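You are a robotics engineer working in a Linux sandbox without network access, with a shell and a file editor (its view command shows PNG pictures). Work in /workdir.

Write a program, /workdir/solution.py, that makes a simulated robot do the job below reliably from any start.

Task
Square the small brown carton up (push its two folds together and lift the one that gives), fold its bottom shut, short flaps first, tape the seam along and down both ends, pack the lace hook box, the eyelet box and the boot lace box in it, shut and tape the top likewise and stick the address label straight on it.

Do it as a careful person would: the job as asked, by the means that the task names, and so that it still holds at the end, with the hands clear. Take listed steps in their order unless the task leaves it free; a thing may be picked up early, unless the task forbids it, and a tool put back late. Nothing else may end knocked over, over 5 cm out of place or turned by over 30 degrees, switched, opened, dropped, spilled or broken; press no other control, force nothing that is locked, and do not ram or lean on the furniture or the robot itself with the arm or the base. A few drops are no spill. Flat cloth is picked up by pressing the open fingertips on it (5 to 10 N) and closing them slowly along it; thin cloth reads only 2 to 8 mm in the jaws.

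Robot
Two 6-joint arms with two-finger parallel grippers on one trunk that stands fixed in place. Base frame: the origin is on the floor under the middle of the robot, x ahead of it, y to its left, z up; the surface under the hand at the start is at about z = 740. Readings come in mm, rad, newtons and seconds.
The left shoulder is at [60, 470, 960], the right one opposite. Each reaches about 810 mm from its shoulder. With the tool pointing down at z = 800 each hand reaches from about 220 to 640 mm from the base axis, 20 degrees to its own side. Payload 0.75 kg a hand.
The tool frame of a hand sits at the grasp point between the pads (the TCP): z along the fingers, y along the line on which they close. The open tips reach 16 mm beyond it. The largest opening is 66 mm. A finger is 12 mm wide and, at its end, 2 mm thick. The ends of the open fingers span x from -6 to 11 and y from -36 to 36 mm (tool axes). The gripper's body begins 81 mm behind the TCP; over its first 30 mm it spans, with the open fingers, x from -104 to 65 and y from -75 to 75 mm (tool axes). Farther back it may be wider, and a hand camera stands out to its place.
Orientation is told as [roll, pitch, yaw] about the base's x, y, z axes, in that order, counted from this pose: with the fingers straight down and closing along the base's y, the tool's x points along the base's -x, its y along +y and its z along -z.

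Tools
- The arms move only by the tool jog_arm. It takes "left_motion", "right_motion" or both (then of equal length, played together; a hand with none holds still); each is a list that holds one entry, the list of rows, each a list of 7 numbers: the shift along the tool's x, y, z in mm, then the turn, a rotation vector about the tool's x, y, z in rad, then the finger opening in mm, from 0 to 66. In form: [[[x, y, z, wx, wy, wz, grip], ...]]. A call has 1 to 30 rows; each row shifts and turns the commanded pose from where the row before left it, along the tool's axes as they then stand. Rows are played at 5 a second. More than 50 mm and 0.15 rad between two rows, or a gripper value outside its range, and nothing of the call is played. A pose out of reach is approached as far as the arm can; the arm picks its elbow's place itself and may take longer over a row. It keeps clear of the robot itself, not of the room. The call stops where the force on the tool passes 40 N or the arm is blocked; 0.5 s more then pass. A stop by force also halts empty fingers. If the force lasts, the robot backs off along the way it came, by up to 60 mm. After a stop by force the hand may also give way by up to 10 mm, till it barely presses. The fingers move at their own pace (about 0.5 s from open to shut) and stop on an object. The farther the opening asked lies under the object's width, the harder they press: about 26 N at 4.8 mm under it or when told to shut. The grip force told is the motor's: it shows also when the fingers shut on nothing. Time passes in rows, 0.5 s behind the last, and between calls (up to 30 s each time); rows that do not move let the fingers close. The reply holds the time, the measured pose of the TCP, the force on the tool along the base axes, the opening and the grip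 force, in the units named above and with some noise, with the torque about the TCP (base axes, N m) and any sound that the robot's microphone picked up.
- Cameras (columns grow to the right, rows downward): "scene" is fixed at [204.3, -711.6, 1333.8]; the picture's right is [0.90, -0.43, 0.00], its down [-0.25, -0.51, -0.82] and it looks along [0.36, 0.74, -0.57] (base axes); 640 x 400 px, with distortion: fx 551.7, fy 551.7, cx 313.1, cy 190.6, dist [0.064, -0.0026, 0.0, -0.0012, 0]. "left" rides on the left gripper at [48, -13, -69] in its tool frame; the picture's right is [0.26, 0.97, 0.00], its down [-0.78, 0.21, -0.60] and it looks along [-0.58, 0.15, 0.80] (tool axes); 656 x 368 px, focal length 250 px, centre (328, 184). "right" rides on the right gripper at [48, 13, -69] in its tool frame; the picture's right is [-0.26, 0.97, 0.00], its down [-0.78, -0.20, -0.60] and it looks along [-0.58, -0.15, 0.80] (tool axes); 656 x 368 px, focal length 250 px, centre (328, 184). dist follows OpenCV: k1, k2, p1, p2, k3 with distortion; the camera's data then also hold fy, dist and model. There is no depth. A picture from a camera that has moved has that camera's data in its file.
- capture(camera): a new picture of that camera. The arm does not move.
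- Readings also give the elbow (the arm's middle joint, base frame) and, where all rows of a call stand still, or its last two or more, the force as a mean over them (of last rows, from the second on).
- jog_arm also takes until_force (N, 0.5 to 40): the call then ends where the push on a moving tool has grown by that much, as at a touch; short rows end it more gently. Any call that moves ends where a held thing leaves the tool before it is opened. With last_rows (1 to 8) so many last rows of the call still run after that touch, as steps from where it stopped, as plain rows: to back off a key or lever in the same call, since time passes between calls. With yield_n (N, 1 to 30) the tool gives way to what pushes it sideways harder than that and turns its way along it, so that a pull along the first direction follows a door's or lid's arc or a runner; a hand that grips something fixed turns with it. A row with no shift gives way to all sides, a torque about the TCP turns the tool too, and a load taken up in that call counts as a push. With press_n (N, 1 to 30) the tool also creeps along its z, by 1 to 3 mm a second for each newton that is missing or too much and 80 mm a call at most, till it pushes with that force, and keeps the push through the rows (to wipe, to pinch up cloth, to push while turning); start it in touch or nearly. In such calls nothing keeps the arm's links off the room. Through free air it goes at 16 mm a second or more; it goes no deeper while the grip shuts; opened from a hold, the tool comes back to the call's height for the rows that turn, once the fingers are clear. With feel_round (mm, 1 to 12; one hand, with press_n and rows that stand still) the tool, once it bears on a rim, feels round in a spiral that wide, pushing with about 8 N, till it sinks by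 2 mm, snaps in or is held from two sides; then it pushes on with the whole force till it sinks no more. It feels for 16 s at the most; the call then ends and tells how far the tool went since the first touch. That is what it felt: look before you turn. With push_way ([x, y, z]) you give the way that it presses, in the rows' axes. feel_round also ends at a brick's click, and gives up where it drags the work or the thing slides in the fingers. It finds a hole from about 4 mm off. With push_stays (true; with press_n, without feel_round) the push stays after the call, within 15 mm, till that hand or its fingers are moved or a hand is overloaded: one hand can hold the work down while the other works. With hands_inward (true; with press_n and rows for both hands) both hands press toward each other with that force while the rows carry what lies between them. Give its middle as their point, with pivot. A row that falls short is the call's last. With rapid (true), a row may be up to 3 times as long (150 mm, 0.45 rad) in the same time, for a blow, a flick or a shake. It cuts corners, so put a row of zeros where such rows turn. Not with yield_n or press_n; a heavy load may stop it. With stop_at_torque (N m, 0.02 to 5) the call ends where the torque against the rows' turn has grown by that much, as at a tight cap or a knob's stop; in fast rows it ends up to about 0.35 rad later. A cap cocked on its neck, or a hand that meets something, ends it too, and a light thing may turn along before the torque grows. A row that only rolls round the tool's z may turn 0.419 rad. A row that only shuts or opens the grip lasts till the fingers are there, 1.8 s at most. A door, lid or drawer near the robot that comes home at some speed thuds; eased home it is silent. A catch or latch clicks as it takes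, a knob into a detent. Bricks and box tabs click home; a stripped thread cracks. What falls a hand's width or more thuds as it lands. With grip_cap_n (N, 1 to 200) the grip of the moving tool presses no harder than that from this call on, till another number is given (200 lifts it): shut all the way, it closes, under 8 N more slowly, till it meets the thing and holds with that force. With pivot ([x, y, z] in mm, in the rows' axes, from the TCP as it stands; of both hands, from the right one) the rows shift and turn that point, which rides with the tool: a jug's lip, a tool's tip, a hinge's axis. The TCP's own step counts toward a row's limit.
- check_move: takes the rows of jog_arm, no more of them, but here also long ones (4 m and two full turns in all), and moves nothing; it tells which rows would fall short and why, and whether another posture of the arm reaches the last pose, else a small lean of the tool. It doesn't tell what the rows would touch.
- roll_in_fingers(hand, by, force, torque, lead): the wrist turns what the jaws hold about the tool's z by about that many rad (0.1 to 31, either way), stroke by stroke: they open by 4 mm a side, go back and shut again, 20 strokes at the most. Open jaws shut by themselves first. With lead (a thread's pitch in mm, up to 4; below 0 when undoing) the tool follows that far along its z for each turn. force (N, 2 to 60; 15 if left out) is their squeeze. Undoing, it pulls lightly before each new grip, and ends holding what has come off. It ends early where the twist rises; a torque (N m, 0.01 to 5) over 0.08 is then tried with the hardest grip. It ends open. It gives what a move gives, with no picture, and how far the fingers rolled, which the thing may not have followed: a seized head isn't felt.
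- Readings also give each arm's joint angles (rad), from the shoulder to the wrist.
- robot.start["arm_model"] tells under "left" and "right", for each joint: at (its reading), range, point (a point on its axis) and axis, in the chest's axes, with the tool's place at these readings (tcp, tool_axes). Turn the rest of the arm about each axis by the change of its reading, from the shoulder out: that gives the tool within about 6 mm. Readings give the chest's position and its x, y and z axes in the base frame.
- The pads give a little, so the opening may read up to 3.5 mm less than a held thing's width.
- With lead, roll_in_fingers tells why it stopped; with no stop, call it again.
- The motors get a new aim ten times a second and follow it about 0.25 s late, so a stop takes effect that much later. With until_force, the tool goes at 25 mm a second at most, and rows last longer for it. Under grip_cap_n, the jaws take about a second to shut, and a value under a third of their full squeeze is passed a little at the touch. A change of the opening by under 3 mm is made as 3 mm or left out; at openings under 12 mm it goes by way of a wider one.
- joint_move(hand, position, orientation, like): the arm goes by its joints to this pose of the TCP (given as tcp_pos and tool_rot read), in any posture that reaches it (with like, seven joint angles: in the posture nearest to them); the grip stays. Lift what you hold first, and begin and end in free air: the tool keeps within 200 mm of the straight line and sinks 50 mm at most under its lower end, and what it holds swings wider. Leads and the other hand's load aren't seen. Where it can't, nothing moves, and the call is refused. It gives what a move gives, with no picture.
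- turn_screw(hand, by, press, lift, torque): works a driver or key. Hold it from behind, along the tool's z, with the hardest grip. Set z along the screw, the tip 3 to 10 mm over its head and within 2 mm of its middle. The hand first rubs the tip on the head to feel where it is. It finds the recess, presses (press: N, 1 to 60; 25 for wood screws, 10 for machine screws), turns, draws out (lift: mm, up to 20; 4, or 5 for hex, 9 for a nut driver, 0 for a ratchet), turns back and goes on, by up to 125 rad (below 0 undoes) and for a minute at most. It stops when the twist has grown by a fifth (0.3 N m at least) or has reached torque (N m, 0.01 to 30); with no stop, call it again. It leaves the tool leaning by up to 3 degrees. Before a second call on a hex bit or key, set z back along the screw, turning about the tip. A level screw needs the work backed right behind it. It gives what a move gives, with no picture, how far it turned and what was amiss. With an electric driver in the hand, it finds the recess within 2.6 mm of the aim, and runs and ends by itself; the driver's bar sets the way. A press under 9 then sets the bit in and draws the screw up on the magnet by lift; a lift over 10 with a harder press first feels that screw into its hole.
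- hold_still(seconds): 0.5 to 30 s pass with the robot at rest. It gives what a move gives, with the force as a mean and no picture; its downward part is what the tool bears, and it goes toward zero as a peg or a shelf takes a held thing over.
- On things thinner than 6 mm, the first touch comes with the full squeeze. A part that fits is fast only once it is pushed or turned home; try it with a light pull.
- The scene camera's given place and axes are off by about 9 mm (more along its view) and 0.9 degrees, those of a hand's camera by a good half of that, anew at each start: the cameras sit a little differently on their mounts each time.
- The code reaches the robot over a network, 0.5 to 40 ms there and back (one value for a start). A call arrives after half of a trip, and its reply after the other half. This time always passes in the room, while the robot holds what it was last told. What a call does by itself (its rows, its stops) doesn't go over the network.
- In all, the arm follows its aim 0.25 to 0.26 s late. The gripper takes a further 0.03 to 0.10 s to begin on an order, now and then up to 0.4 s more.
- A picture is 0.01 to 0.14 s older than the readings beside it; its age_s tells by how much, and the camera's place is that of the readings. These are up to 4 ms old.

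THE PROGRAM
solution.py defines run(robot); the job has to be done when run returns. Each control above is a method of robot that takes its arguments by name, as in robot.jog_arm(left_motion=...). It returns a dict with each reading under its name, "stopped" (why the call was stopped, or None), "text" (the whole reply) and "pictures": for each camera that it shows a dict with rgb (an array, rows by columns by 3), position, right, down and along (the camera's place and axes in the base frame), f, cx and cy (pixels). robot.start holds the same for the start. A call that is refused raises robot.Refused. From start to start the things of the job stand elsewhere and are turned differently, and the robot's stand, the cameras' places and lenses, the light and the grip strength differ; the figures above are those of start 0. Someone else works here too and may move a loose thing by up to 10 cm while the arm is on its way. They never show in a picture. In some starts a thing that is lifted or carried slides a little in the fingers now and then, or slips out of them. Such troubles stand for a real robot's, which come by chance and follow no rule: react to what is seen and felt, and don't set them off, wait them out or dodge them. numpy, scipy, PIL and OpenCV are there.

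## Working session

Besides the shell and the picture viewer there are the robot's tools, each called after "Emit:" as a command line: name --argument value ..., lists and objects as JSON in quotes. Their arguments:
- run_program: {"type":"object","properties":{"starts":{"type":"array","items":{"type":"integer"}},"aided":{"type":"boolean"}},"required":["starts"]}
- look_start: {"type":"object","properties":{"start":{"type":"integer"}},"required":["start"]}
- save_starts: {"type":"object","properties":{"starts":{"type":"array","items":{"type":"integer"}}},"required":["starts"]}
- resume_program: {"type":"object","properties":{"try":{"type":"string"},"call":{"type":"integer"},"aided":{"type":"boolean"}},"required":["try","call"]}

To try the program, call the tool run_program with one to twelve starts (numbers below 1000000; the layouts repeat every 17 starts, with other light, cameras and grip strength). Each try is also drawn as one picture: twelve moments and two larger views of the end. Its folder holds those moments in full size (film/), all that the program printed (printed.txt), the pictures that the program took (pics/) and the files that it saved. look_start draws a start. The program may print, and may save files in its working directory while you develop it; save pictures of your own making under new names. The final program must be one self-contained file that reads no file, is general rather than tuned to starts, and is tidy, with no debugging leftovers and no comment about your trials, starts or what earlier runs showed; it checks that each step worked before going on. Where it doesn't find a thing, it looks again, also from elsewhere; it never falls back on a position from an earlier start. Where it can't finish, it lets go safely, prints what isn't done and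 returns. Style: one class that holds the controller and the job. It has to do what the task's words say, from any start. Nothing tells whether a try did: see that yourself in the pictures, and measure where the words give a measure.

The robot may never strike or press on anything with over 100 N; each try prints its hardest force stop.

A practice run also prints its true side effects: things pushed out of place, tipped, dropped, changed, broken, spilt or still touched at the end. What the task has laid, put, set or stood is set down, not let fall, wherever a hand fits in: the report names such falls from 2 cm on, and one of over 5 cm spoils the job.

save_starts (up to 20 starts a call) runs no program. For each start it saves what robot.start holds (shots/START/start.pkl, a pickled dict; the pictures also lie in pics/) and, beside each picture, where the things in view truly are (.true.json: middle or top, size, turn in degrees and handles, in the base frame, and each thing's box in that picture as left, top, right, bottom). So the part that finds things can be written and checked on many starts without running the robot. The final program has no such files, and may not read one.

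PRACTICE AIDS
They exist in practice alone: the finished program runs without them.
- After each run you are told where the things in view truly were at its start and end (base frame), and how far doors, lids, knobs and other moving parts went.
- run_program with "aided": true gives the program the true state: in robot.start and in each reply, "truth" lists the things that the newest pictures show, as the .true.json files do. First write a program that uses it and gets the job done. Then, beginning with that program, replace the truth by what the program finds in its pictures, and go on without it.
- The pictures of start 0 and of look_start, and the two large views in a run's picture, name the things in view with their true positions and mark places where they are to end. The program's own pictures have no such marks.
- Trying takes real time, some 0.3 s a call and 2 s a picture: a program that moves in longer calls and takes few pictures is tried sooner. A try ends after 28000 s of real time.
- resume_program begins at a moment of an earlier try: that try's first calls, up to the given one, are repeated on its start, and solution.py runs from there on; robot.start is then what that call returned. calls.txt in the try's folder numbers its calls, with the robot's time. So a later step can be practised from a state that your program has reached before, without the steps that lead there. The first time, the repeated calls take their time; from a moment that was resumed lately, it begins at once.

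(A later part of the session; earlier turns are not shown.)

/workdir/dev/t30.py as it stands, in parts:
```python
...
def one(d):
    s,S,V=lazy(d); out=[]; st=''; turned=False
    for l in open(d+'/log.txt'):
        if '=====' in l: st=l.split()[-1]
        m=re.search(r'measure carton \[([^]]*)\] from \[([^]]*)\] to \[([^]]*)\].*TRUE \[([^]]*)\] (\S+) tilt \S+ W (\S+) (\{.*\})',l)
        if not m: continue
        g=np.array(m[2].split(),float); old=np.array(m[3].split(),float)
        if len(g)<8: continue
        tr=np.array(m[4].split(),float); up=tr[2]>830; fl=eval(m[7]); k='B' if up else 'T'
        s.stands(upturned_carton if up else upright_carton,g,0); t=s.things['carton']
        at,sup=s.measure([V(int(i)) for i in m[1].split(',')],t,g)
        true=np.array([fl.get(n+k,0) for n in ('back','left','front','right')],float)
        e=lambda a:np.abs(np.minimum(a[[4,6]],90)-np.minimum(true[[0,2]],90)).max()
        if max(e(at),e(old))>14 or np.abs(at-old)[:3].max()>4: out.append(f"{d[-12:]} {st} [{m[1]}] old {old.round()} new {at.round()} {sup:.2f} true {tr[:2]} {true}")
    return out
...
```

```bash
cd /workdir; cat src/50_square.py; cat dev/harness.py; cat dev/j3.py
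```

```text
    # ----------------------------------------------------------------------------------- squaring and standing up

    def push_board(self):
        """Push the board a little to the left if it takes up the place where both hands can work on the carton."""
        needed = upturned_carton(np.r_[RIGHTMOST_SPOT, 90, np.zeros(4)])
        if self.leeway(needed, *(set(self.things) - {'board'}), fixtures=False) > 0:
            return

        def way(dip):
            place = self.place_of('board')
            return [absolute(place, tip_at(np.array([0, along - BOARD[1] / 2, up]), pointing(90, dip)))
                    for along, up in ((-18, 110), (-18, 0), (BOARD_SHIFT - 4, 2), (BOARD_SHIFT - 20, 6))]

        ways = ((dip, way(dip)[:2]) for dip in (68, 76))
        _, before, end, clear = way(self.prepare('right', ways, ['table', 'carton'], 66))
        self.move(12, right=shifted(before, 12 * Z))
        self.settle('right')
        self.move(4, right=(*before, -6 * Z))
        self.move(4, right=(*shifted(end, (self.miss('right')[2] - 2) * Z), 6 * unit(end[0] - before[0])))
        self.move(8, right=clear)
        self.nudge('right', 110 * Z)
        by = self.place_of('board')[1][:2, 1] * BOARD_SHIFT
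        for name in ('board', *GOODS):
            self.things[name].at[:2] += by

    def by_lying(self, along, up):
        """A point by the lying carton: from the middle of its lower wall toward its right fold, and over the table."""
        at = self.things['carton'].at
        return np.r_[at[:2], TABLE + up] + along * level(at[2])

    def lower_finger(self, along, up, axes, out):
        """The pose that has the end of the lower finger, this far off the tool's axis, at a point by the carton."""
        return tip_at(self.by_lying(along, up), axes, FINGERTIP - Y * out * np.sign(axes[2, 1]))

    def stop_way(self, heading, dip, roll):
        """How the shut left fingers come to stand on the table, with their upper edge against the left fold."""
        axes = pointing(self.things['carton'].at[2] + heading, dip, roll)
        return [self.lower_finger(along, up, axes, 2.5) for along, up in ((-140, 95), (-114, 12), (-104, 0))]

    def hook(self, roll, angle, out=0, dx=0, dz=0):
        """The pose of the right fingertip at the right fold, or this far out from it, with the carton thus open."""
        along, up, _ = blend(X, Y, angle) * (2 * SHORT + 1 + out)
        axes = pointing(self.things['carton'].at[2] + 180, 65, roll)
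        return self.lower_finger(LONG + along + dx, CARD + up + dz, axes, 20)

    def leaning(self, roll, angle):
        """The same, bearing down on the fold, so that the carton does not slide while it is leant over."""
        return (*self.hook(roll, angle, np.interp(angle, (108, 134), (-8, -1))), -np.interp(angle, (100, 125), (7, 0)) * Z)

    def hook_way(self, roll):
        first = self.things['carton'].at[3]
        return [self.hook(roll, first, 15, 0, 85), self.hook(roll, first, 11)] + [
            self.hook(roll, angle) for angle in np.linspace(first, 133, 6)]

    def squaring_room(self, enough):
        """The least room that hands and carton would have in squaring it and standing it up, where it lies."""
        at, ignore = self.things['carton'].at, ('carton', 'table', *SIDE)
        room = self.leeway(lying_carton(np.r_[at[:3], 133]), 'carton', fixtures=False)
        for hand, way, choices, opening in (('right', self.hook_way, ROLLS, 40), ('left', self.stop_way, STOPS, 0),
                                            ('right', self.raising_way, RAISINGS, 52)):
            if room >= enough:
                options = ((choice, way(*choice)) for choice in choices)
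                room = min(room, self.choose(hand, options, ignore, opening, enough).room)
        return room

    def roomy_place(self):
        """The nearest place for the flat carton that leaves good room to work, or else as much as there is."""
        here = self.things['carton'].at
        places = [np.array([*place, here[3]], float)
                  for place in product(range(340, 480, 15), range(-240, -50, 15), range(-111, -68, 7))]
        places.sort(key=lambda at: np.linalg.norm((at - here) * [1, 1, 3, 0]))
        for enough, at in product((16, 10, 5, 0), places):
            with self.supposing('carton', at):
                if self.leeway(lying_carton(at), 'carton') > enough and self.squaring_room(enough) >= enough:
                    return at
        raise RuntimeError('there is no room to square the carton')

    def slide_flat(self):
        """Press both right fingertips on the flat carton and slide it to where there is room to work on it."""
        carton, goal = self.things['carton'], self.roomy_place()

        def way(heading, dip):
            pose = tip_at(np.array([SHORT, 0, 3 * CARD]), pointing(heading, dip))
            start, end = (absolute((np.r_[at[:2], TABLE], yawed(at[2])), pose) for at in (carton.at, goal))
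            return [shifted(start, 170 * Z), start, end, shifted(end, 140 * Z)]

        _, start, end, above = self.reach_for('right', 'carton', way, list(product((90, 135), (86, 80))), 66, ['table'])
        self.move(15, right=shifted(start, 12 * Z))
        self.move(4, 3, right=(*start, -14 * Z))
        self.move(8, right=(*end, 5 * unit(end[0] - start[0]) - 14 * Z))
        self.move(4, 3, right=end)
        carton.at = goal
        self.move(8, right=above)
        self.inspect('carton', 'right')

    def break_open(self, roll, height):
        """Push the flat carton's folds together and lift the right one, which gives only if met at its crease."""
        carton, along, stop = self.things['carton'], level(self.things['carton'].at[2]), self.aim('left')
        self.move(4, 2, right=(*self.hook(roll, 0, 10, 0, -CARD), -8 * Z))
        table, rise = self.miss('right')[2], height - 1

        def squeeze(angle, force, up):
            self.move(5, 4, left=(*stop, force * along - 6 * Z),
                      right=(*self.hook(roll, angle, 0, 0, table + up), -force * along))
            return (self.miss('right') - self.miss('left')) @ along

        for _ in range(4):
            self.move(3, right=self.hook(roll, 0, 9, 0, table + rise - CARD))
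            spare = squeeze(0, 6, rise - CARD)
            error = rise + self.miss('right')[2] - height
            if abs(error) < 0.7:
                break
            rise -= 0.8 * error
        carton.at[:2] += np.clip(spare + 1, -8, 8) * along[:2]
        for angle, force, up in ((0, 22, rise - CARD), (17, 22, 0), (35, 10, 0)):
            spare = squeeze(angle, force, up)
            if spare < -10 and self.width('right') < 41:
                self.move(5, right=self.hook(roll, angle, 0, 0, 25), left=shifted(stop, 15 * Z))
                return False
        if spare > 7:
            self.move(5, right=(*self.hook(roll, 2, 0, 0, table), -10 * along), left=(*stop, 10 * along))
            self.move(5, right=self.hook(roll, 2, 10, 0, table), left=shifted(stop, -5 * along))
        return spare <= 7

    def square_up(self):
        """Open the flat carton, and lean it over the other way till its creases let it stand square."""
        carton, heights = self.things['carton'], [9.5, 10.3, 9, 11, 8.2, 9.5, 10.3]
        carton.spread, carton.least = (12, 12, 5, 20), (-np.inf, -np.inf, -np.inf, 2)
        while carton.at[3] < 84:
            if not heights:
                raise RuntimeError('the carton does not open square')
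            for enough in (8, 6, 3, 0):
                if carton.at[3] < 60 and self.squaring_room(enough) < enough:
                    self.slide_flat()
            self.reach_for('left', 'carton', self.stop_way, STOPS, 0, ['table'])
            roll, = self.prepare('right', ((choice, self.hook_way(*choice)) for choice in ROLLS), ('carton', 'table'), 40)
            if self.refresh('carton', [self.snap('right'), self.snap('left')], 'right') < 15:
                self.open_carton(roll, heights.pop(0))
            self.inspect('carton', 'right')

    def open_carton(self, roll, height):
        carton = self.things['carton']
        axes, angle = self.aim('left')[1], carton.at[3]
        self.move(left=self.lower_finger(-114, 12, axes, 2.5), right=self.hook(roll, angle, 11, 0, 8))
        self.settle(*SIDE)
        self.move(4, left=(*self.lower_finger(-112, 0, axes, 2.5), -5 * Z))
        self.move(4, left=self.lower_finger(-104, self.miss('left')[2] - 1, axes, 2.5))
        if angle > 8 or self.break_open(roll, height):
            self.move(5, left=self.aim('left'), right=self.hook(roll, angle if angle > 8 else 35, 0, -8))
            self.play(right=[self.hook(roll, a, 0, -7) for a in np.linspace(max(angle, 35), 82, 13)])
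            if np.linalg.norm(self.miss('right')) > 18:
                self.play(right=[self.hook(roll, a, 0, -3) for a in range(77, 30, -5)])
                raise RuntimeError('the opening carton is caught on something')
            self.move(3, 4, right=self.leaning(roll, 81))
            carton.at[3] = 90
            self.nudge('left', 15 * unit(Z - axes[:, 2]))
            self.withdraw('left', 190)
            self.play(right=[self.leaning(roll, a) for a in np.linspace(82, 138, 14)])
            self.wait(30)
            self.play(right=[self.hook(roll, a, 0, -9, np.interp(a, (70, 100, 130), (12, 0, -6)))
                             for a in range(125, 69, -5)])
            self.nudge('right', 40 * Z)
        else:
            self.withdraw('left')
        self.withdraw('right', 70)
        self.park('left')

    @staticmethod
    def pinch(crease, yaw, pitch, heading=0, aside=0, back=38):
        """The pose of the fingers on a long flap; it rises by this pitch from its crease, toward the carton's right."""
        axes = yawed(yaw - 90) @ spin(1, np.radians(pitch))
        return tip_at(crease + axes @ [-back, aside, 0], axes @ pointing(heading, 0, -90), 3 * X)

    @staticmethod
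    def right_crease(spot, rim):
        return np.r_[spot[:2], rim] + (SHORT + CARD / 2) * level(spot[2] - 90)

    def free_spot(self, spot, shape, needs=lambda at: []):
        """The place near this one where the standing carton has room, and a way for each (hand, opening, ways)."""
        best, found = -np.inf, None
        for cost, shift in SHIFTS:
            at = np.r_[np.add(spot, shift), 90, np.zeros(4)]
            if 10 - cost > best:
                room = min(10, self.leeway(shape(at), 'carton') - 5)
                for hand, opening, ways in needs(at) if room - cost > best else []:
                    if room - cost > best:
                        room = min(room, self.choose(hand, ways, ('carton', *SIDE), opening, room).room)
                if room > self.least_room() and room - cost > best:
                    best, found = room - cost, at
        if found is None:
            raise RuntimeError('there is no free place for the carton')
        return found

    def raising_way(self, heading, dip, spot=FOLDING_SPOT):
        """How the right hand takes the lying carton by its upper bottom flap and stands it on its top flaps.

        The carton is swung only in the air, since dragging it sideways would shut its soft creases again.
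        """
        yaw = self.things['carton'].at[2] + 180
        crease = self.by_lying(0, 2 * SHORT + 1.5 * CARD) + HIGH * level(yaw + 90)
        end = self.right_crease(spot, TABLE + FLAP + 2 * HIGH)
        start, rest = self.pinch(crease, yaw, dip, heading), self.pinch(end, spot[2], 90, heading)
        lifted = crease + 115 * Z + 20 * level(yaw - 90)
        swing = [self.pinch(lifted + (end + 60 * Z - lifted) * [t, t, t ** 4], yaw + (spot[2] - yaw) * t,
                            dip + (90 - dip) * t, heading) for t in np.linspace(0, 1, 8)]
        before = shifted(start, 62 * level(yaw + 90) - 3 * Z)
        return [shifted(before, 30 * Z), before, start, *swing, rest]

    def carry_by_flap(self, way):
        """Shut the fingers on a flap at the way's first pose, carry the carton along it and let go."""
        self.move(12, right=way[0])
        self.settle('right')
        if not 1 < self.fingers('right', 0) < 7:
            self.fingers('right', 44)
            self.nudge('right', -65 * way[0][1][:, 2], 12)
            raise RuntimeError('the fingers missed the flap')
        self.play(right=[pose for a, b in zip(way, way[1:-1]) for pose in between(a, b, 15, 4.5)])
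        self.set_down('right', way[-1], 28)
        self.fingers('right', 36)

    def stand_up(self):
        """Stand the squared carton on its top flaps."""
        carton, spot = self.things['carton'], self.free_spot(FOLDING_SPOT, upturned_carton)
        way = self.reach_for('right', 'carton', self.raising_way, [(*choice, spot) for choice in RAISINGS], 52)
        self.move(right=way[1])
        self.carry_by_flap(way[2:])
        spot[3] = carton.at[3]
        self.stands(upturned_carton, spot, TABLE + FLAP + 2 * HIGH)
        self.nudge('right', -80 * self.aim('right')[1][:, 2])
        self.inspect('carton', 'right', 'left')

    def stands(self, shape, at, rim):
        """Note that the carton now stands with open flaps, whose long creases are at this height."""
        self.add('carton', shape, at, ('card',), ('amber',), (12, 12, 6, 5, 15, 15, 15, 15), range(-30, 150, 10)).rim = rim

    def working_ways(self, at):
        """The tightest ways that the hands take at the carton if it stands here: in taping it and clamping it."""
        with self.supposing('carton', at):
            flap, aside, (dips,), (roll,) = LONG_PUSHERS['left']
            holding = self.pushing(flap, 100, dips, roll, aside), self.holding(*ON_SEAM), self.holding(*BY_SEAM)
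            needs = [('right', 22, [(None, self.far_way(*FAR_STARTS[2]) + self.near_way(NEAR_PITCHES[-1]))]),
                     ('left', 66, [(None, [pose[:2] for pose in holding])])]
            if self.things['carton'].shape is upturned_carton:
                needs += self.turning_ways(np.r_[at[:2], TURNED_YAW], 0.15)
            return needs

    def shift_carton(self, spot):
        """Lift the empty carton by a long flap and stand it on the free place nearest to the spot."""
        carton = self.things['carton']
        spot = self.free_spot(spot, carton.shape, self.working_ways)

        def way(heading):
            pitch = 90 - carton.at[4]
            start = self.pinch(self.right_crease(carton.at, carton.rim), carton.at[2], pitch, heading)
            end = self.pinch(self.right_crease(spot, carton.rim), spot[2], pitch, heading)
            return [shifted(start, -85 * start[1][:, 2]), start, shifted(start, 28 * Z), shifted(end, 28 * Z), end]

        self.carry_by_flap(self.reach_for('right', 'carton', way, [(0,), (15,), (-15,)], 36)[1:])
        carton.at[:3] = spot[:3]
        self.nudge('right', -80 * self.aim('right')[1][:, 2])
        self.inspect('carton', 'right', 'left')


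# ======================================================================== dev harness
import sys, pickle, time, traceback, marshal, types, glob, os, json
np.set_printoptions(precision=1, suppress=True, linewidth=220)
class Spy:
    def __init__(y, robot, s): y.r = robot; y.s = s
    def __getattr__(y, k): return getattr(y.r, k)
    def capture(y, camera):
        y.got = r = y.r.capture(camera=camera); y.s.n += 1; y.s.take(r); return r
class Dev(CartonPacker):
    def __init__(s, robot):
        s.n = 0; s.T = {}; s.shots = []; s.trace = []; s.out = open('log.txt', 'w', buffering=1); s.t0 = time.time()
        super().__init__(Spy(robot, s)); s.take(robot.start)
    def log(s, *a): print(f"[{s.n} {s.reply['time']:.0f}s]", *a, file=s.out)
    def take(s, r):
        s.fresh = {t['name'].replace('small brown carton ', ''): t for t in r.get('truth', [])}; s.T.update(s.fresh)
    def call(s, control, **k):
        s.n += 1
        try: r = super().call(control, **k)
        except s.robot.Refused as e: s.n -= 1; s.log('  REFUSED', control, str(e)[:200]); raise
        s.take(r)
        ex = [x for x in r['text'].split('\n') if not x.startswith(('left_', 'right_', 'chest', 'time', 'right joints', 'left joints', 'stops so far', 'Stops so far'))]
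        if ex and control != 'capture': s.log('  !!', control, [x[:200] for x in ex], np.array(r['left_force']), np.array(r['right_force']))
        return r
    def snap(s, camera):
        v = super().snap(camera); r = s.reply; v.index = len(s.shots)
        s.shots.append(dict(n=s.n, cam=camera, reply={k: x for k, x in r.items() if k not in ('pictures', 'truth')}, T=dict(s.T), fresh=list(s.fresh),
            nominal=s.nominal, pic={k: x for k, x in s.robot.got['pictures'][camera].items() if k != 'rgb'}, mount=dict(s.mount), off={h: s.arm[h].offset for h in SIDE},
            things={k: t.at.copy() for k, t in s.things.items()}, stage=getattr(s, 'stage', '')))
        return v
    def name_of(s, thing): return next((k for k, t in s.things.items() if t is thing), str(thing.colours))
    def measure(s, views, thing, guess):
        at, sup = super().measure(views, thing, guess)
        s.log('  measure', s.name_of(thing), [v.index for v in views], 'from', np.array(guess), 'to', at, f'sup {sup:.2f} sh {s.share(views, thing.colours, thing.shape(at)):.2f}', s.true_of(thing)); return at, sup
    def true_of(s, thing):
        k = {'card': 'small brown carton', 'blue': 'lace hook box', 'yellow': 'eyelet box', 'green': 'boot lace box', 'white': 'address label', 'red': 'red tape gun'}[thing.colours[0]]
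        if s.name_of(thing) == 'board': k = 'goods board'
        t = s.T.get(k)
        if not t: return ''
        if k == 'small brown carton' and 'left wall' in s.T:
            W = s.T['left wall']['now']; fl = {k.replace(' flap', '').replace(' bottom', 'B').replace(' top', 'T'): round(v['now']) for k, v in s.T.items() if 'flap' in k and abs(v['now']) > 2}
            c = np.array(t['centre'], float)
            if c[2] > 770:
                sg = 1 if c[2] > 830 else -1; u = level(t['yaw']); v = np.cross(Z, u) * sg; c = c + v * 1.75 + blend(u, v, W) * 70
            return f"TRUE {c} {t['yaw']} tilt {t['tilt']} W {W} {fl}"
        return f"TRUE {t['centre']} {t['yaw']} tilt {t['tilt']}"
    def align(s, views, colours, shape, guess, *a):
        at, sup = super().align(views, colours, shape, guess, *a)
        if len(guess) < 3: s.log('  align', [v.index for v in views], at, f'sup {sup:.2f}', s.T.get('red tape gun', {}).get('centre'))
        return at, sup
    def calibrate(s, views):
        sup = super().calibrate(views); s.log('calibrate', f'{sup:.2f}', s.things['carton'].at, s.true_of(s.things['carton']), {h: np.degrees(a.offset) for h, a in s.arm.items()}, s.mount); return sup
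    def choose(s, hand, options, *a, **k):
        t = time.time(); seen = []; b = super().choose(hand, ((seen.append(o) or o) for o in options), *a, **k)
        if sys._getframe(1).f_code.co_name == 'prepare' and b.room < 5: s.log('  WHY', [why(s, hand, p, *a[:2]) for c, p in seen[:8]])
        if sys._getframe(1).f_code.co_name == 'prepare' and (b.room < 5 or getattr(b, 'choice', 0) is not None): s.log('  choose', hand, getattr(b, 'choice', None), f'room {b.room:.0f}', np.degrees(getattr(b, 'start', 0)).round(), f'{time.time() - t:.1f}s')
        return b
    def follow(s, paths, pushes=None):
        try:
            super().follow(paths, pushes)
            if getattr(s, 'watch', 0) and s.arm['right'].held and s.arm['right'].push.any(): s.snap('scene')
        finally:
            for h in paths:
                a = s.arm[h]; s.trace.append(dict(h=h, n=s.n, who=sys._getframe(1).f_code.co_name, cmd=inverse(h, [a.command], np.sign(a.goal[4]))[0], q=s.read_joints(h), sense=a.sense, push=a.push, held=bool(a.loads), F=s.reply[h + '_force'], adrift=a.adrift, rows=len(paths[h]), last=np.diff(np.array(paths[h])[-3:], axis=0)))
            f = sys._getframe(1)
            while f.f_code.co_name in ('play', 'move', 'nudge', 'follow', 'roll', 'press_on', 'fold_both', 'dab'): f = f.f_back
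            if f.f_code.co_name not in ('travel', 'withdraw'):
                out = ''
                for h in SIDE:
                    a = s.arm[h]
                    if h in paths or a.push.any():
                        p, R = s.pose(h); out += f" {h[0].upper()} tip{(p + R @ a.tip).round(1)} m{s.miss(h)} F{np.array(s.reply[h + '_force']).round()}" + (f" w{s.width(h)} g{s.reply[h + '_grasp_force']}" if abs(s.width(h) - a.grip) > 0.5 else '')
                if s.arm['right'].held and s.arm['right'].held[0] == 'tape gun' and 'red tape gun' in s.fresh and type(s) is Dev and 'carton' in s.things: out += s.roller()
                c = s.things.get('carton'); tr = s.true_of(c) if c else ''
                s.log(f'   .{f.f_code.co_name}:{f.f_lineno}', out.replace('[ ', '[').replace('  ', ' ').replace('. ', ' ').replace('.]', ']'), tr if tr != getattr(s, 'tr', '') else ''); s.tr = tr
    def wait(s, seconds):
        r = super().wait(seconds)
        if seconds > 1: s.log('   .wait', r['left_width'], r['right_width'], r['right_grasp_force'], s.true_of(s.things['carton']))
        return r
    def roller(s):
        g = s.T['red tape gun']; c = np.array(g['centre'], float); d = np.array(g['handles'][0]) - c; G0 = s.pose('right')[1] @ s.arm['right'].grasp[1].T
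        def f(w):
            G = turn(w) @ G0; y = np.radians(g['yaw'])
            return np.r_[(G @ [-93.4, -17.5, 0] - d) / .5, (np.degrees(np.arccos(np.clip(G[2, 2], -1, 1))) - g['tilt']) / .3, (G[1, 0] * np.cos(y) - G[0, 0] * np.sin(y)) / (.005 * np.hypot(G[0, 0], G[1, 0]) + 1e-3)]
        w = least_squares(f, np.zeros(3)).x; G = turn(w) @ G0; t = s.T['small brown carton']; u = level(t['yaw']); v = np.cross(Z, u) * (1 if t['centre'][2] > 830 else -1)
        m = np.array(t['centre'], float) + v * 1.75 + blend(u, v, s.T['left wall']['now']) * 70 + Z * 53.5; far = u * np.sign(u @ level(s.things['carton'].at[2])); B = np.c_[far, np.cross(Z, far), Z]
        return f" ROLLER{(c + G @ GUN_ROLLER - m) @ B} turned{w @ G0} axle{np.degrees(G[:, 2] @ B)[[0, 2]]}"
    def err(s, h, tag=''):
        s.log('  ', tag, h, 'at', s.pose(h)[0], 'miss', s.miss(h), 'F', np.array(s.reply[h + '_force']), 'w', s.width(h))
    def save(s, name):
        import copy
        d = {k: v for k, v in s.__dict__.items() if k not in ('robot', 'reply', 'trace', 'shots', 'out', 't0', 'res')}
        d['things'] = {k: (t.colours, t.at, {a: b for a, b in vars(t).items() if a not in ('colours', 'at', 'shape', 'bulk')}, pack_fn(t.shape), pack_fn(t.bulk)) for k, t in s.things.items()}
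        d['arm'] = {h: Record(**{**vars(a), 'held': a.held and (a.held[0], Record(**{**vars(a.held[1]), 'shape': pack_fn(a.held[1].shape), 'bulk': pack_fn(a.held[1].bulk)}))}) for h, a in s.arm.items()}
        pickle.dump(d, open(name + '.pkl', 'wb')); s.log('SAVED', name, 'call', s.n)
    def load(s, path):
        d = pickle.load(open(path, 'rb')); T = dict(s.T)
        d['things'] = {k: Record(colours=c, at=at, shape=unpack_fn(a), bulk=unpack_fn(b), **rest) for k, (c, at, rest, a, b) in d['things'].items()}
        for a in d['arm'].values():
            if a.held: a.held[1].shape, a.held[1].bulk = unpack_fn(a.held[1].shape), unpack_fn(a.held[1].bulk)
        s.__dict__.update(d); s.T.update(T)
        for t in [*s.things.values(), *(a.held[1] for a in s.arm.values() if a.held)]: t.least = getattr(t, 'least', -np.inf)
    def dump(s): pickle.dump(s.shots, open('shots.pkl', 'wb')); pickle.dump(s.trace, open('trace.pkl', 'wb'))
def pack_fn(f):
    if f is None: return None
    return f.__closure__[0].cell_contents if f.__closure__ else f.__name__
def unpack_fn(x): return None if x is None else globals()[x] if isinstance(x, str) else resting(x)
def run(robot):
    s = Dev(robot)
    try: job(s)
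    except Exception: s.log('EXC', traceback.format_exc()[-1500:]); print('EXC', traceback.format_exc()[-120:])
    finally: s.log('END real', round(time.time() - s.t0)); s.dump()
def why(s,hand,poses,ignore=(),opening=None):
    way=poses[:1]+[p for a,b in zip(poses,poses[1:]) for p in between(a,b)]; ob=s.obstacles(ignore); out=[]
    names=['table','base','mast','leaflet','wall']['table' in ignore:]+[n for n,t in s.things.items() if n not in ignore for _ in (t.bulk or t.shape)(t.at)]
    for bend in (1,-1):
        q=inverse(hand,way,bend)
        if not np.isfinite(q).all(): return 'far@%d/%d'%(np.isnan(q).any(1).argmax(),len(q))
        P,r=s.spheres(hand,q,s.arm[hand].grip if opening is None else opening); T={}
        for k,n in enumerate(names):
            g=gaps(P[:,2:],[b[k:k+1] for b in ob.boxes])-r[2:]; T[f'{n}#{k}/s{g.min(0).argmin()+2}']=g.min(1)
        for h,(p,pr) in ob.arms.items():
            if h!=hand: T['arm']=(np.linalg.norm(P[:,:,None]-p[:,None],axis=3)-r[:,None]-pr).min((1,2))
        d=np.linalg.norm(P[:,10:,None]-P[:,None,:7],axis=3)-r[10:,None]-r[:7]; T[f'self/s{d.min((0,2)).argmin()+10}']=d.min((1,2))
        m=np.minimum(q-JOINT_LOW,JOINT_HIGH-q); T[f'joint{m.min(0).argmin()}']=300*m.min(1)-8; st=np.linalg.norm(P[:,9]-shoulder(hand),axis=1); T['near']=st-125; T['far']=2*(602-st); T['straight']=200*np.abs(q[:,4])-25
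        k=min(T,key=lambda k:T[k].min()); out.append((T[k].min(),f'{k}@{T[k].argmin()}/{len(q)}'))
    return max(out)[1]
STOP = os.environ.get('X', None) or open('/workdir/tmp/stop').read().strip()
NAMES = 'survey room square stand short crease1 shift1 tape1 turn shift2 pack0 pack1 pack2 crease2 tape2 label'.split()
def steps(s): return [(n, f) for n, (_, f) in zip(NAMES, s.steps())]
def key(r): return '%.1f_%.0f_%.0f' % (r['time'], r['left_tcp_pos'][0] * 10, r['right_tcp_pos'][1] * 10)
def job(s):
    S = steps(s); names = [n for n, _ in S]; first = 0
    if s.robot.start['time'] > 1:
        f = min(glob.glob('/workdir/tmp/ck/*.pkl'), key=lambda f: np.abs(np.array(os.path.basename(f).split('_')[:3], float) - np.array(key(s.robot.start).split('_'), float)) @ [1, 1, 1] - os.path.getmtime(f) * 1e-7)
        s.load(f); first = names.index(f[:-4].split('_')[-1]) + 1; s.log('LOADED', f)
    for name, fn in S[first:]:
        def step():
            s.stage = name; s.log('=====', name)
            try: fn()
            except Exception as e:
                s.log("TROUBLE", name, e if isinstance(e, RuntimeError) else repr(e) + traceback.format_exc()[-300:], '@' + '>'.join(f.name for f in traceback.extract_tb(e.__traceback__)[1:6] if f.name not in ('follow', 'play'))); s.dump(); raise
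        if not s.attempt(name, step): s.log('GAVE UP', name); break
        s.wait(0.5); s.save('/workdir/tmp/ck/' + key(s.reply) + '_' + name); s.dump()
        if name == STOP: break
```

```bash
cd /workdir; cat dev/lg.sh dev/rg.sh dev/t18.py | head -40; for n in 153 154 160 164 168; do echo == $n; grep -n "TROUBLE\|=====\ turn\|SAVED.*tape1\|SAVED.*shift1" runs/095_start$n/log.txt | cut -c1-170; done
```

```text
#!/bin/bash
# condensed log of a run: lg.sh RUN [from-pattern] [to-pattern]
f=$(ls -d /workdir/runs/$1*|head -1)/log.txt
awk -v a="${2:-.}" -v b="${3:-ZZZ}" '$0~a{p=1} p{print} p&&$0~b{exit}' $f | grep -v -E "\.settle|SAVED|LOADED|^ |^$" | sed -E 's/ +/ /g; s/\[ /[/g; s/\. / /g; s/\.\]/]/g; s/ \]/]/g; s/tilt 0 //; s/ 0\.0s$//; s/ [0-9]+s\]/]/; s/'"'"'//g' | cut -c1-${W:-230}
#!/bin/bash
# rg.sh RUN_startN from to : log lines between two call numbers, left hand left out
awk -F'[][ ]' -v a=$2 -v b=$3 '$2>=a && $2<=b' /workdir/runs/$1/log.txt | grep -v "SAVED" | grep -v "${NO:-settle}" | sed -E 's/ +/ /g; s/\. / /g; s/L tip[^R]*R tip/R/; s/tilt 90 W.*//; s/\[ /[/g; s/ \]/]/g' | cut -c1-${W:-210}
import sys,re,glob,numpy as np
for d in sorted(glob.glob('/workdir/runs/'+sys.argv[1]+'*')):
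    out=[]; cur=None
    for l in open(d+'/log.txt'):
        m=re.search(r'^\[(\d+) .*\.(\w+):\d+ .*ROLLER\[([^]]*)\] turned\[([^]]*)\]',l)
        if 'TROUBLE tape' in l and cur is not None: cur.append('!'+l.split('TROUBLE')[1][7:28].strip())
        if 'heard' in l and cur is not None: cur.append(re.search(r'heard: ([a-z, ]*)',l).group(1).replace('rip','r').replace('snap','S').replace(', ',''))
        if not m: continue
        ro=np.array(m[3].split(),float); tu=np.array(m[4].split(),float)
        if m[2]=='fetch_gun': cur=[f'{m[1]} d{tu[1]:.0f}']; out.append(cur); seen=set()
        elif cur is not None:
            k=(m[2],ro[0]>0)
            if k not in seen and m[2] in('start_tape','round_near_edge'): cur.append(f'[{ro[1]:.0f} d{tu[1]:.0f}]'); seen.add(k)
            if m[2]=='roll_on_wall' : cur.append(f'{ro[1]:.0f}/{ro[2]:.0f}')
    for c in out: print(d[-3:],' '.join(c))
== 153
173:[295 695s] SAVED /workdir/tmp/ck/695.3_3761_-7054_shift1 call 295
220:[346 782s] TROUBLE tape1 the tape did not stick @shut_and_tape>start_tape>touch_wall>roll_on_wall
324:[472 1024s] SAVED /workdir/tmp/ck/1023.7_3768_-7068_tape1 call 472
325:[472 1024s] ===== turn
326:[472 1024s] TROUBLE turn there is no free place for the carton @turn_over>free_spot
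332:[491 1093s] ===== turn
519:[707 1514s] TROUBLE crease2 the fingers missed the short flap @crease_short_flaps>crease_short_flap
563:[776 1683s] TROUBLE tape2 there is no room for the left hand @shut_and_tape>shut_long_flaps>face_flaps>prepare
574:[800 1734s] TROUBLE tape2 there is no room for the left hand @shut_and_tape>shut_long_flaps>face_flaps>prepare
585:[824 1785s] TROUBLE tape2 there is no room for the left hand @shut_and_tape>shut_long_flaps>face_flaps>prepare
596:[848 1836s] TROUBLE tape2 there is no room for the left hand @shut_and_tape>shut_long_flaps>face_flaps>prepare
== 154
129:[234 557s] SAVED /workdir/tmp/ck/557.2_3830_-4717_shift1 call 234
223:[325 708s] TROUBLE tape1 the tape did not stick @shut_and_tape>finish_tape>roll_on_wall
281:[402 851s] TROUBLE tape1 the left arm cannot reach its place @shut_and_tape>finish_tape>move
304:[444 929s] SAVED /workdir/tmp/ck/928.6_3834_-4735_tape1 call 444
305:[444 929s] ===== turn
306:[444 929s] TROUBLE turn there is no free place for the carton @turn_over>free_spot
312:[463 994s] ===== turn
== 160
140:[240 558s] SAVED /workdir/tmp/ck/557.9_3741_-4722_shift1 call 240
218:[322 679s] TROUBLE tape1 the roller did not get onto the top @shut_and_tape>start_tape
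325:[443 889s] TROUBLE tape1 the tape does not run along the seam and down both ends in one piece @shut_and_tape
416:[553 1084s] SAVED /workdir/tmp/ck/1084.4_3751_-4757_tape1 call 553
417:[553 1084s] ===== turn
418:[553 1084s] TROUBLE turn there is no free place for the carton @turn_over>free_spot
424:[572 1150s] ===== turn
425:[572 1150s] TROUBLE turn there is no free place for the carton @turn_over>free_spot
431:[591 1215s] ===== turn
438:[594 1256s] TROUBLE turn the move was stopped (out of reach) @turn_over>move
442:[614 1295s] ===== turn
449:[617 1336s] TROUBLE turn the move was stopped (out of reach) @turn_over>move
== 164
147:[259 668s] SAVED /workdir/tmp/ck/667.5_3764_-7032_shift1 call 259
239:[348 822s] TROUBLE tape1 the move was stopped (out of reach) @shut_and_tape>return_gun>move
247:[377 885s] SAVED /workdir/tmp/ck/885.2_3752_-7042_tape1 call 377
248:[377 885s] ===== turn
249:[377 885s] TROUBLE turn there is no free place for the carton @turn_over>free_spot
255:[396 955s] ===== turn
== 168
140:[245 600s] SAVED /workdir/tmp/ck/599.5_3717_-6950_shift1 call 245
239:[350 778s] SAVED /workdir/tmp/ck/777.6_3699_-6925_tape1 call 350
240:[350 778s] ===== turn
241:[350 778s] TROUBLE turn there is no free place for the carton @turn_over>free_spot
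247:[369 847s] ===== turn
414:[564 1218s] TROUBLE pack2 the boot lace box does not stay in its place @pack>pick>reach_forgrep: warning: stray \ before white space
grep: warning: stray \ before white space
grep: warning: stray \ before white space
grep: warning: stray \ before white space
grep: warning: stray \ before white space
```

```bash
cd /workdir; for n in 153 154 160 164 168; do echo == $n; grep -E "measure carton|=====|TROUBLE" runs/095_start$n/log.txt | awk '/===== shift1/{p=1} p{print} /===== shift2/{exit}' | sed -E 's/ +/ /g; s/\. / /g; s/from \[[^]]*\]//; s/measure carton//; s/sup.*TRUE/T/; s/tilt.*W/W/; s/\{.*//' | cut -c1-130; done
```

```text
== 153
[270 651s] ===== shift1
[272 658s]  [59]  to [ 351.6 -193.3 95.1 88.5 1.9 90 -14.1 89 ] T [ 357.6 -189.9 861 ] -84.0 W 88.0 
[294 694s]  [60, 61, 62]  to [ 386.9 -145.6 37.9 86.8 2.7 90 1.2 88.2] T [ 390.4 -144.8 861 ] -141.0 W 87.2 
[295 695s] ===== tape1
[314 733s]  [65, 66]  to [ 390 -149.9 38.5 84.9 90 90 90 90 ] T [ 396.4 -148.6 861 ] -142.0 W 87.2 
[346 782s] TROUBLE tape1 the tape did not stick @shut_and_tape>start_tape>touch_wall>roll_on_wall
[380 851s]  [68, 69, 70]  to [ 387.2 -152.3 39.2 87 55.4 90 58.1 82.9] T [ 392.4 -150.1 861 ] -140.0 W 87.2 
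[380 851s] ===== tape1
[399 890s]  [73, 74]  to [ 386.1 -151.6 39.7 85.6 90 90 90 90 ] T [ 392.7 -149.9 861 ] -140.0 W 87.5 
[471 1022s]  [76, 77, 78]  to [ 384.7 -147 44.6 88.7 90 86.6 90 90 ] T [ 388.7 -147.6 861 ] -136.0 W 87.6 
[472 1024s] ===== turn
[472 1024s] TROUBLE turn there is no free place for the carton @turn_over>free_spot
[491 1093s]  [79, 80, 81]  to [ 384.3 -148.3 43.6 87.8 90 84.9 85.4 82.6] T [ 388.7 -147.6 861 ] -136.0 W 87.6 
[491 1093s] ===== turn
[515 1176s]  [82, 83, 84]  to [ 383.4 -151.3 26.2 92 3.3 2 1.6 1.5] T [ 388.1 -149.1 792 ] 26.0 W 87.6 
[516 1177s] ===== shift2
== 154
[210 517s] ===== shift1
[212 522s]  [48]  to [ 348.6 -185.6 97.5 87.9 -2.3 90 1.1 90 ] T [ 353.4 -184.6 861 ] -82.0 W 87.9 
[233 556s]  [49, 50, 51]  to [ 393.6 -185.7 32.4 88.7 0.5 90 1.2 90 ] T [ 394.3 -182.7 861 ] -145.0 W 87.2 
[234 557s] ===== tape1
[254 592s]  [54, 55]  to [ 399.6 -190.2 33 86 90 90 69.7 82.1] T [ 402.1 -190.6 861 ] -148.0 W 87.2 
[325 708s] TROUBLE tape1 the tape did not stick @shut_and_tape>finish_tape>roll_on_wall
[357 771s]  [57, 58, 59]  to [ 406.7 -196.3 40.7 88.6 72.4 81.7 86.3 90 ] T [ 409.7 -195.1 861 ] -139.0 W 87.5 
[357 771s] ===== tape1
[377 808s]  [62, 63]  to [ 415.1 -207.6 41 85.9 90 90 90 79.3] T [ 418.7 -206.1 861 ] -139.0 W 87.5 
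[402 851s] TROUBLE tape1 the left arm cannot reach its place @shut_and_tape>finish_tape>move
[436 914s]  [65, 66, 67]  to [ 408.5 -201.6 40.5 87.8 90 90 86 85.2] T [ 411.7 -200.1 861 ] -139.0 W 87.5 
[436 914s] ===== tape1
[443 927s]  [68, 69, 70]  to [ 408.5 -200.7 40.9 87.6 90 90 90 90 ] T [ 411.7 -200.1 861 ] -139.0 W 87.5 
[444 929s] ===== turn
[444 929s] TROUBLE turn there is no free place for the carton @turn_over>free_spot
[463 994s]  [71, 72, 73]  to [ 408.4 -201.8 40.3 88.3 86.9 90 86 83 ] T [ 411.7 -200.1 861 ] -139.0 W 87.5 
[463 994s] ===== turn
[489 1075s]  [74, 75, 76]  to [ 410.9 -201.8 24.4 92.9 3.6 2.5 0.4 0.1] T [ 412.1 -199.7 792 ] 25.0 W 87.5 
[490 1076s] ===== shift2
== 160
[212 505s] ===== shift1
[214 521s]  [51]  to [ 350.2 -191.1 97 88.5 -3.6 89.2 -2.2 90 ] T [ 345.6 -193.9 861 ] -84.0 W 88.0 
[239 556s]  [52, 53, 54]  to [ 391.2 -129.7 38.5 87.3 -0.8 90 -0.1 90 ] T [ 385.4 -131.8 861 ] -141.0 W 87.2 
[240 558s] ===== tape1
[261 594s]  [57, 58]  to [ 392.2 -131.2 39.6 85.9 90 90 90 90 ] T [ 388.8 -136.3 861 ] -142.0 W 87.6 
[322 679s] TROUBLE tape1 the roller did not get onto the top @shut_and_tape>start_tape
[357 744s]  [60, 61, 62]  to [ 357.9 -156.2 41 86.7 55.7 81 55.5 90 ] T [ 352.4 -159.1 861 ] -140.0 W 87.2 
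[357 744s] ===== tape1
[378 781s]  [65, 66]  to [ 357 -155.4 41.6 86.8 90 90 90 90 ] T [ 353.9 -159.7 861 ] -140.0 W 87.7 
[443 889s] TROUBLE tape1 the tape does not run along the seam and down both ends in one piece @shut_and_tape
[462 926s]  [68, 69, 70]  to [ 345.6 -155.5 46.4 87.6 90 81.8 90 84.9] T [ 340.6 -158.8 861 ] -134.0 W 87.7 
[462 926s] ===== tape1
[483 964s]  [73, 74]  to [ 345 -156.4 47.4 86.5 90 90 90 90 ] T [ 341.6 -159.8 861 ] -134.0 W 87.7 
[552 1083s]  [76, 77, 78]  to [ 336.9 -157.4 47.5 88.4 90 90 90 74.3] T [ 330.1 -159.2 861 ] -130.0 W 87.7 
[553 1084s] ===== turn
[553 1084s] TROUBLE turn there is no free place for the carton @turn_over>free_spot
[572 1150s]  [79, 80, 81]  to [ 334.8 -155.4 50.8 87.8 87.9 90 90 84.3] T [ 330.1 -159.2 861 ] -130.0 W 87.7 
[572 1150s] ===== turn
[572 1150s] TROUBLE turn there is no free place for the carton @turn_over>free_spot
[591 1215s]  [82, 83, 84]  to [ 335.2 -155.5 50.7 87.9 90 81.2 90 84.9] T [ 330.1 -159.2 861 ] -130.0 W 87.7 
[591 1215s] ===== turn
[594 1256s] TROUBLE turn the move was stopped (out of reach) @turn_over>move
[614 1295s]  [85, 86, 87]  to [ 334.7 -155.6 50.6 87.8 87.3 79.5 90 85.8] T [ 330.1 -159.2 861 ] -130.0 W 87.7 
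[614 1295s] ===== turn
[617 1336s] TROUBLE turn the move was stopped (out of reach) @turn_over>move
[637 1375s]  [88, 89, 90]  to [ 334.7 -155.5 50.7 87.6 87 79.7 90 85.9] T [ 330.1 -159.2 861 ] -130.0 W 87.7 
== 164
[232 621s] ===== shift1
[234 628s]  [54]  to [ 351.2 -182.2 94.1 87.8 -4.6 90 -15.1 84.9] T [ 355.7 -179.1 861 ] -86.0 W 88.3 
[258 666s]  [55, 56, 57]  to [ 400.1 -148.7 35.1 87.3 -3.7 90 0.6 90 ] T [ 403.8 -146.7 861 ] -144.0 W 87.6 
[259 668s] ===== tape1
[280 706s]  [60, 61]  to [ 400.1 -152.6 34.9 86.1 90 82.2 90 90 ] T [ 404.3 -150.7 861 ] -145.0 W 87.2 
[348 822s] TROUBLE tape1 the move was stopped (out of reach) @shut_and_tape>return_gun>move
[369 867s]  [63, 64, 65]  to [ 382.8 -161.3 36.6 86.7 90 90 90 90 ] T [ 386.6 -160.2 861 ] -143.0 W 87.4 
[369 867s] ===== tape1
[376 884s]  [66, 67, 68]  to [ 382.2 -161.9 36.4 87 90 90 90 90 ] T [ 386.6 -160.2 861 ] -143.0 W 87.4 
[377 885s] ===== turn
[377 885s] TROUBLE turn there is no free place for the carton @turn_over>free_spot
[396 955s]  [69, 70, 71]  to [ 382.9 -161.2 36.6 86.7 86.5 90 90 90 ] T [ 386.6 -160.2 861 ] -143.0 W 87.4 
[396 955s] ===== turn
[422 1038s]  [72, 73, 74]  to [ 383.9 -161.5 24.8 91.8 4 1.2 1.5 2.4] T [ 388.2 -159.6 792 ] 25.0 W 87.4 
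[423 1040s] ===== shift2
== 168
[216 554s] ===== shift1
[218 559s]  [51]  to [ 356.1 -196.1 95.6 87.1 -3.1 90 -13.6 80.5] T [ 348.7 -199.2 861 ] -85.0 W 87.2 
[244 598s]  [52, 53, 54]  to [ 377.9 -188.7 34.9 86.1 -2.6 90 0.7 90 ] T [ 369.3 -190.7 861 ] -145.0 W 87.2 
[245 600s] ===== tape1
[266 637s]  [57, 58]  to [ 381.6 -191 34 87.3 90 90 90 90 ] T [ 372.3 -195.3 861 ] -146.0 W 87.3 
[349 776s]  [60, 61, 62]  to [ 398.5 -177 39.9 87.3 90 90 84.7 90 ] T [ 389.5 -180 861 ] -140.0 W 87.3 
[350 778s] ===== turn
[350 778s] TROUBLE turn there is no free place for the carton @turn_over>free_spot
[369 847s]  [63, 64, 65]  to [ 397.8 -178.4 39.7 86.5 84.5 90 80.5 90 ] T [ 389.5 -180 861 ] -140.0 W 87.3 
[369 847s] ===== turn
[395 930s]  [66, 67, 68]  to [ 395.8 -179.2 23.6 92.3 1.5 1.8 2.3 2.1] T [ 388.2 -180.1 792 ] 24.0 W 87.3 
[396 932s] ===== shift2
```

```bash
cd /workdir; W=170 dev/lg.sh 095_start153 "===== crease2" "TROUBLE tape2" | grep -v "^\[[0-9]*\] !! capture" | sed -E 's/from \[[^]]*\]//; s/\{[^}]*(farT|far)/{far/' | cut -c1-200 | head -60
```

```text
[692] ===== crease2
[692] choose right 1 room 10 [46 51 31 7 98 -96]
[694] .crease_short_flap:1372 R tip[436.1 -48.3 891.5] m[-3.2 0.9 -1.5] F[21 21 2] 
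[698] .crease_short_flap:1376 R tip[418.8 -74.8 890] m[-0.2 1 -6] F[17 18 -1] w20.3 g0.1 TRUE [371 -177.8 792] 53.0 tilt 90 W 87.6 {leftB: 90, frontB: 90, backB: 90, righ
[699] .crease_short_flap:1376 R tip[412.1 -85.2 888.9] m[1.9 2.1 -0.1] F[15 17 3] TRUE [364 -187.8 792] 53.0 tilt 90 W 87.6 {leftB: 90, frontB: 90, backB: 90, rightB: 90,
[700] .crease_short_flap:1376 R tip[406.9 -91.8 878] m[1.7 2.3 3] F[14 16 4] TRUE [355 -199.8 792] 53.0 tilt 90 W 87.6 {leftB: 90, frontB: 90, backB: 90, rightB: 90, righ
[701] .crease_short_flap:1376 R tip[405.7 -93.1 858.9] m[2.1 3 1.9] F[4 7 9] w65.0 g0.1 TRUE [349 -207.8 792] 53.0 tilt 90 W 87.6 {leftB: 90, frontB: 90, backB: 90, right
[702] .crease_short_flap:1376 R tip[406.7 -93.6 819.2] m[3.7 3.4 10.2] F[6 7 23] w65.0 g0.0 TRUE [336.3 -224.8 792] 52.0 tilt 90 W 87.6 {leftB: 90, frontB: 90, backB: 90,
[703] .fingers:509 R tip[406.7 -94.4 819.1] m[3.7 2.5 10.1] F[-5 -5 20] 
[704] .wait 66.1 18.8 0.0 TRUE [336.3 -223.8 792] 52.0 tilt 90 W 87.6 {leftB: 90, frontB: 90, backB: 90, rightB: 90, rightT: 24}
[705] .fingers:509 R tip[405.8 -95.8 818.5] m[2.8 1.1 9.5] F[3 4 2] TRUE [335.3 -225.8 792] 52.0 tilt 90 W 87.6 {leftB: 90, frontB: 90, backB: 90, rightB: 90, rightT: 22}
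[706] .crease_short_flap:1380 R tip[405.3 -98.6 843.9] m[2.3 -1.7 -5.1] F[-2 -0 -7] TRUE [332.6 -229.8 792] 51.0 tilt 90 W 87.6 {leftB: 90, frontB: 90, backB: 90, rightB:
[707] .crease_short_flap:1381 R tip[405.5 -99.3 933.9] m[2.5 -2.4 -5.1] F[-1 -0 -6] 
[707] TROUBLE crease2 the fingers missed the short flap @crease_short_flaps>crease_short_flap
[708] .fingers:509 R tip[405.3 -99.4 935.2] m[2.3 -2.5 -3.8] F[0 2 -7] 
[712] .fingers:509 L tip[377.1 471.9 1100] m[-4 1.9 0.3] F[1 -0 -0] 
[715] .fingers:509 R tip[284.2 -701.2 1095.7] m[0.4 -0.8 -4] F[5 -4 3] 
[718] .fingers:509 L tip[380.6 471.5 1098.1] m[-0.5 1.5 -1.6] F[7 -1 3] 
[727] measure carton [104, 105, 106]  to [327.5 -229.8 50.6 91.7 2.3 15.1 0.9 3.7] sup 0.92 sh 0.87 TRUE [332.6 -229.8 792] 51
[727] ===== crease2
[727] choose right 1 room 68 [44 30 69 7 82 -98]
[730] .crease_short_flap:1372 R tip[397.6 -108 891.8] m[-3 1.5 -1.2] F[2 2 4] 
[733] .crease_short_flap:1376 R tip[381.1 -135.5 897.3] m[1.8 -0.2 1.3] F[12 14 -0] TRUE [332.6 -229.8 792] 51.0 tilt 90 W 87.6 {leftB: 90, frontB: 90, backB: 90, rightB:
[734] .crease_short_flap:1376 R tip[374.2 -144 894] m[4.1 2.5 5] F[13 12 2] w35.1 g0.1 TRUE [330.6 -231.8 792] 51.0 tilt 90 W 87.6 {leftB: 90, frontB: 90, backB: 90, righ
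[735] .crease_short_flap:1376 R tip[368.9 -149.3 884.8] m[4.1 3.8 9.8] F[11 10 4] TRUE [324.3 -239.8 792] 52.0 tilt 90 W 87.6 {leftB: 90, frontB: 90, backB: 90, rightB: 9
[736] .crease_short_flap:1376 R tip[366.7 -151.6 864.4] m[3.5 3.4 7.4] F[3 4 10] TRUE [317.3 -248.8 792] 52.0 tilt 90 W 87.6 {leftB: 90, frontB: 90, backB: 90, rightB: 90
[737] .crease_short_flap:1376 R tip[364.2 -155 812] m[1.7 0.8 3] F[2 1 8] TRUE [317.3 -248.8 792] 52.0 tilt 90 W 87.6 {leftB: 90, frontB: 90, backB: 90, rightB: 90, right
[738] .fingers:509 R tip[363.6 -155.3 810.1] m[1.1 0.5 1.1] F[1 1 8] w22.3 g18.4 TRUE [326.3 -237.8 792] 52.0 tilt 90 W 87.6 {leftB: 90, frontB: 90, backB: 90, rightB: 90
[739] .wait 66.1 22.0 18.3 TRUE [326.3 -237.8 792] 52.0 tilt 90 W 87.6 {leftB: 90, frontB: 90, backB: 90, rightB: 90, rightT: 147}
[740] .fingers:509 R tip[364.3 -156.2 809.1] m[1.8 -0.4 0.1] F[-1 -3 4] TRUE [326.3 -237.8 792] 52.0 tilt 90 W 87.6 {leftB: 90, frontB: 90, backB: 90, rightB: 90, rightT:
[741] .crease_short_flap:1380 R tip[364.7 -156.3 848.9] m[2.2 -0.5 -0.1] F[-1 0 -8] TRUE [326.3 -237.8 792] 52.0 tilt 90 W 87.6 {leftB: 90, frontB: 90, backB: 90, rightB:
[742] .crease_short_flap:1381 R tip[365.5 -157.9 939.6] m[3 -2.1 0.6] F[0 -1 -7] 
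[746] measure carton [107, 108]  to [319.7 -238 50.8 91.8 1.9 90 2.3 2] sup 0.73 sh 0.84 TRUE [326.3 -237.8 792] 52.0 tilt 90 
[746] choose right 1 room 68 [35 -23 137 7 69 -109]
[749] .crease_short_flap:1372 R tip[214.9 -333.9 890.5] m[-0.4 0.4 -2.5] F[2 -0 6] 
[752] .crease_short_flap:1376 R tip[236.9 -309 896.8] m[0.4 -0.7 0.8] F[-7 -9 -0] TRUE [329.3 -234.8 792] 52.0 tilt 90 W 87.6 {leftB: 90, frontB: 90, backB: 90, rightB: 9
[753] .crease_short_flap:1376 R tip[246.4 -296.9 891.2] m[0.8 0.2 2.2] F[-8 -10 4] w35.4 g0.1 TRUE [334.3 -227.8 792] 52.0 tilt 90 W 87.6 {leftB: 90, frontB: 90, backB: 9
[754] .crease_short_flap:1376 R tip[252.3 -289.3 878] m[1.2 1.2 3] F[-8 -8 6] TRUE [342.6 -218.8 792] 51.0 tilt 90 W 87.6 {leftB: 90, frontB: 90, backB: 90, rightB: 90, l
[755] .crease_short_flap:1376 R tip[254.4 -286.2 861.2] m[1.8 2.4 4.2] F[1 -0 14] TRUE [350.6 -208.8 792] 51.0 tilt 90 W 87.6 {leftB: 90, frontB: 90, backB: 90, rightB: 9
[756] .crease_short_flap:1376 R tip[256.9 -282.7 812.9] m[3.7 5.1 3.9] F[3 2 9] TRUE [350.6 -208.8 792] 51.0 tilt 90 W 87.6 {leftB: 90, frontB: 90, backB: 90, rightB: 90,
[757] !! jog_arm [stopped in row 3 (right hand): the held thing left the tool; the commanded pose is now the measured one] [1.4 -0.5 2.6] [-2.7 -2.2 1.2]
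[757] .fingers:509 R tip[254.8 -284.5 810.5] m[0 0 0] F[-3 -2 1] TRUE [337.6 -223.8 792] 51.0 tilt 90 W 87.6 {leftB: 90, frontB: 90, backB: 90, rightB: 90, leftT: 152, ri
[758] .wait 66.1 18.6 3.4 TRUE [337.6 -223.8 792] 51.0 tilt 90 W 87.6 {leftB: 90, frontB: 90, backB: 90, rightB: 90, leftT: 152, rightT: 89}
[759] .fingers:509 R tip[254.9 -283.1 810.4] m[0.1 1.4 -0.1] F[-2 0 -0] TRUE [337.6 -223.8 792] 51.0 tilt 90 W 87.6 {leftB: 90, frontB: 90, backB: 90, rightB: 90, leftT: 
[760] .crease_short_flap:1380 R tip[254.5 -285.1 849] m[-0.3 -0.6 -1.5] F[-0 0 -9] TRUE [337.6 -223.8 792] 51.0 tilt 90 W 87.6 {leftB: 90, frontB: 90, backB: 90, rightB: 
[761] .crease_short_flap:1381 R tip[255.5 -285.7 939.2] m[0.7 -1.2 -1.3] F[-0 1 -7] 
[770] measure carton [109, 110, 111]  to [332.7 -224.5 50.2 92 2.2 90 1.1 90] sup 0.79 sh 0.92 TRUE [337.6 -223.8 792] 51.0 tilt 
[771] ===== tape2
[775] measure tape gun [112, 113]  to [498.2 -457.7 16.1 769] sup 0.79 sh 0.94 TRUE [505.0, -458.0, 769.0] 16.0 tilt 0
[775] choose right ((45, 55), 180) room 38 [10 31 78 34 102 48]
[776] WHY [joint1@8/9]
[776] choose left None room -inf 0.0
[776] TROUBLE tape2 there is no room for the left hand @shut_and_tape>shut_long_flaps>face_flaps>prepare
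```

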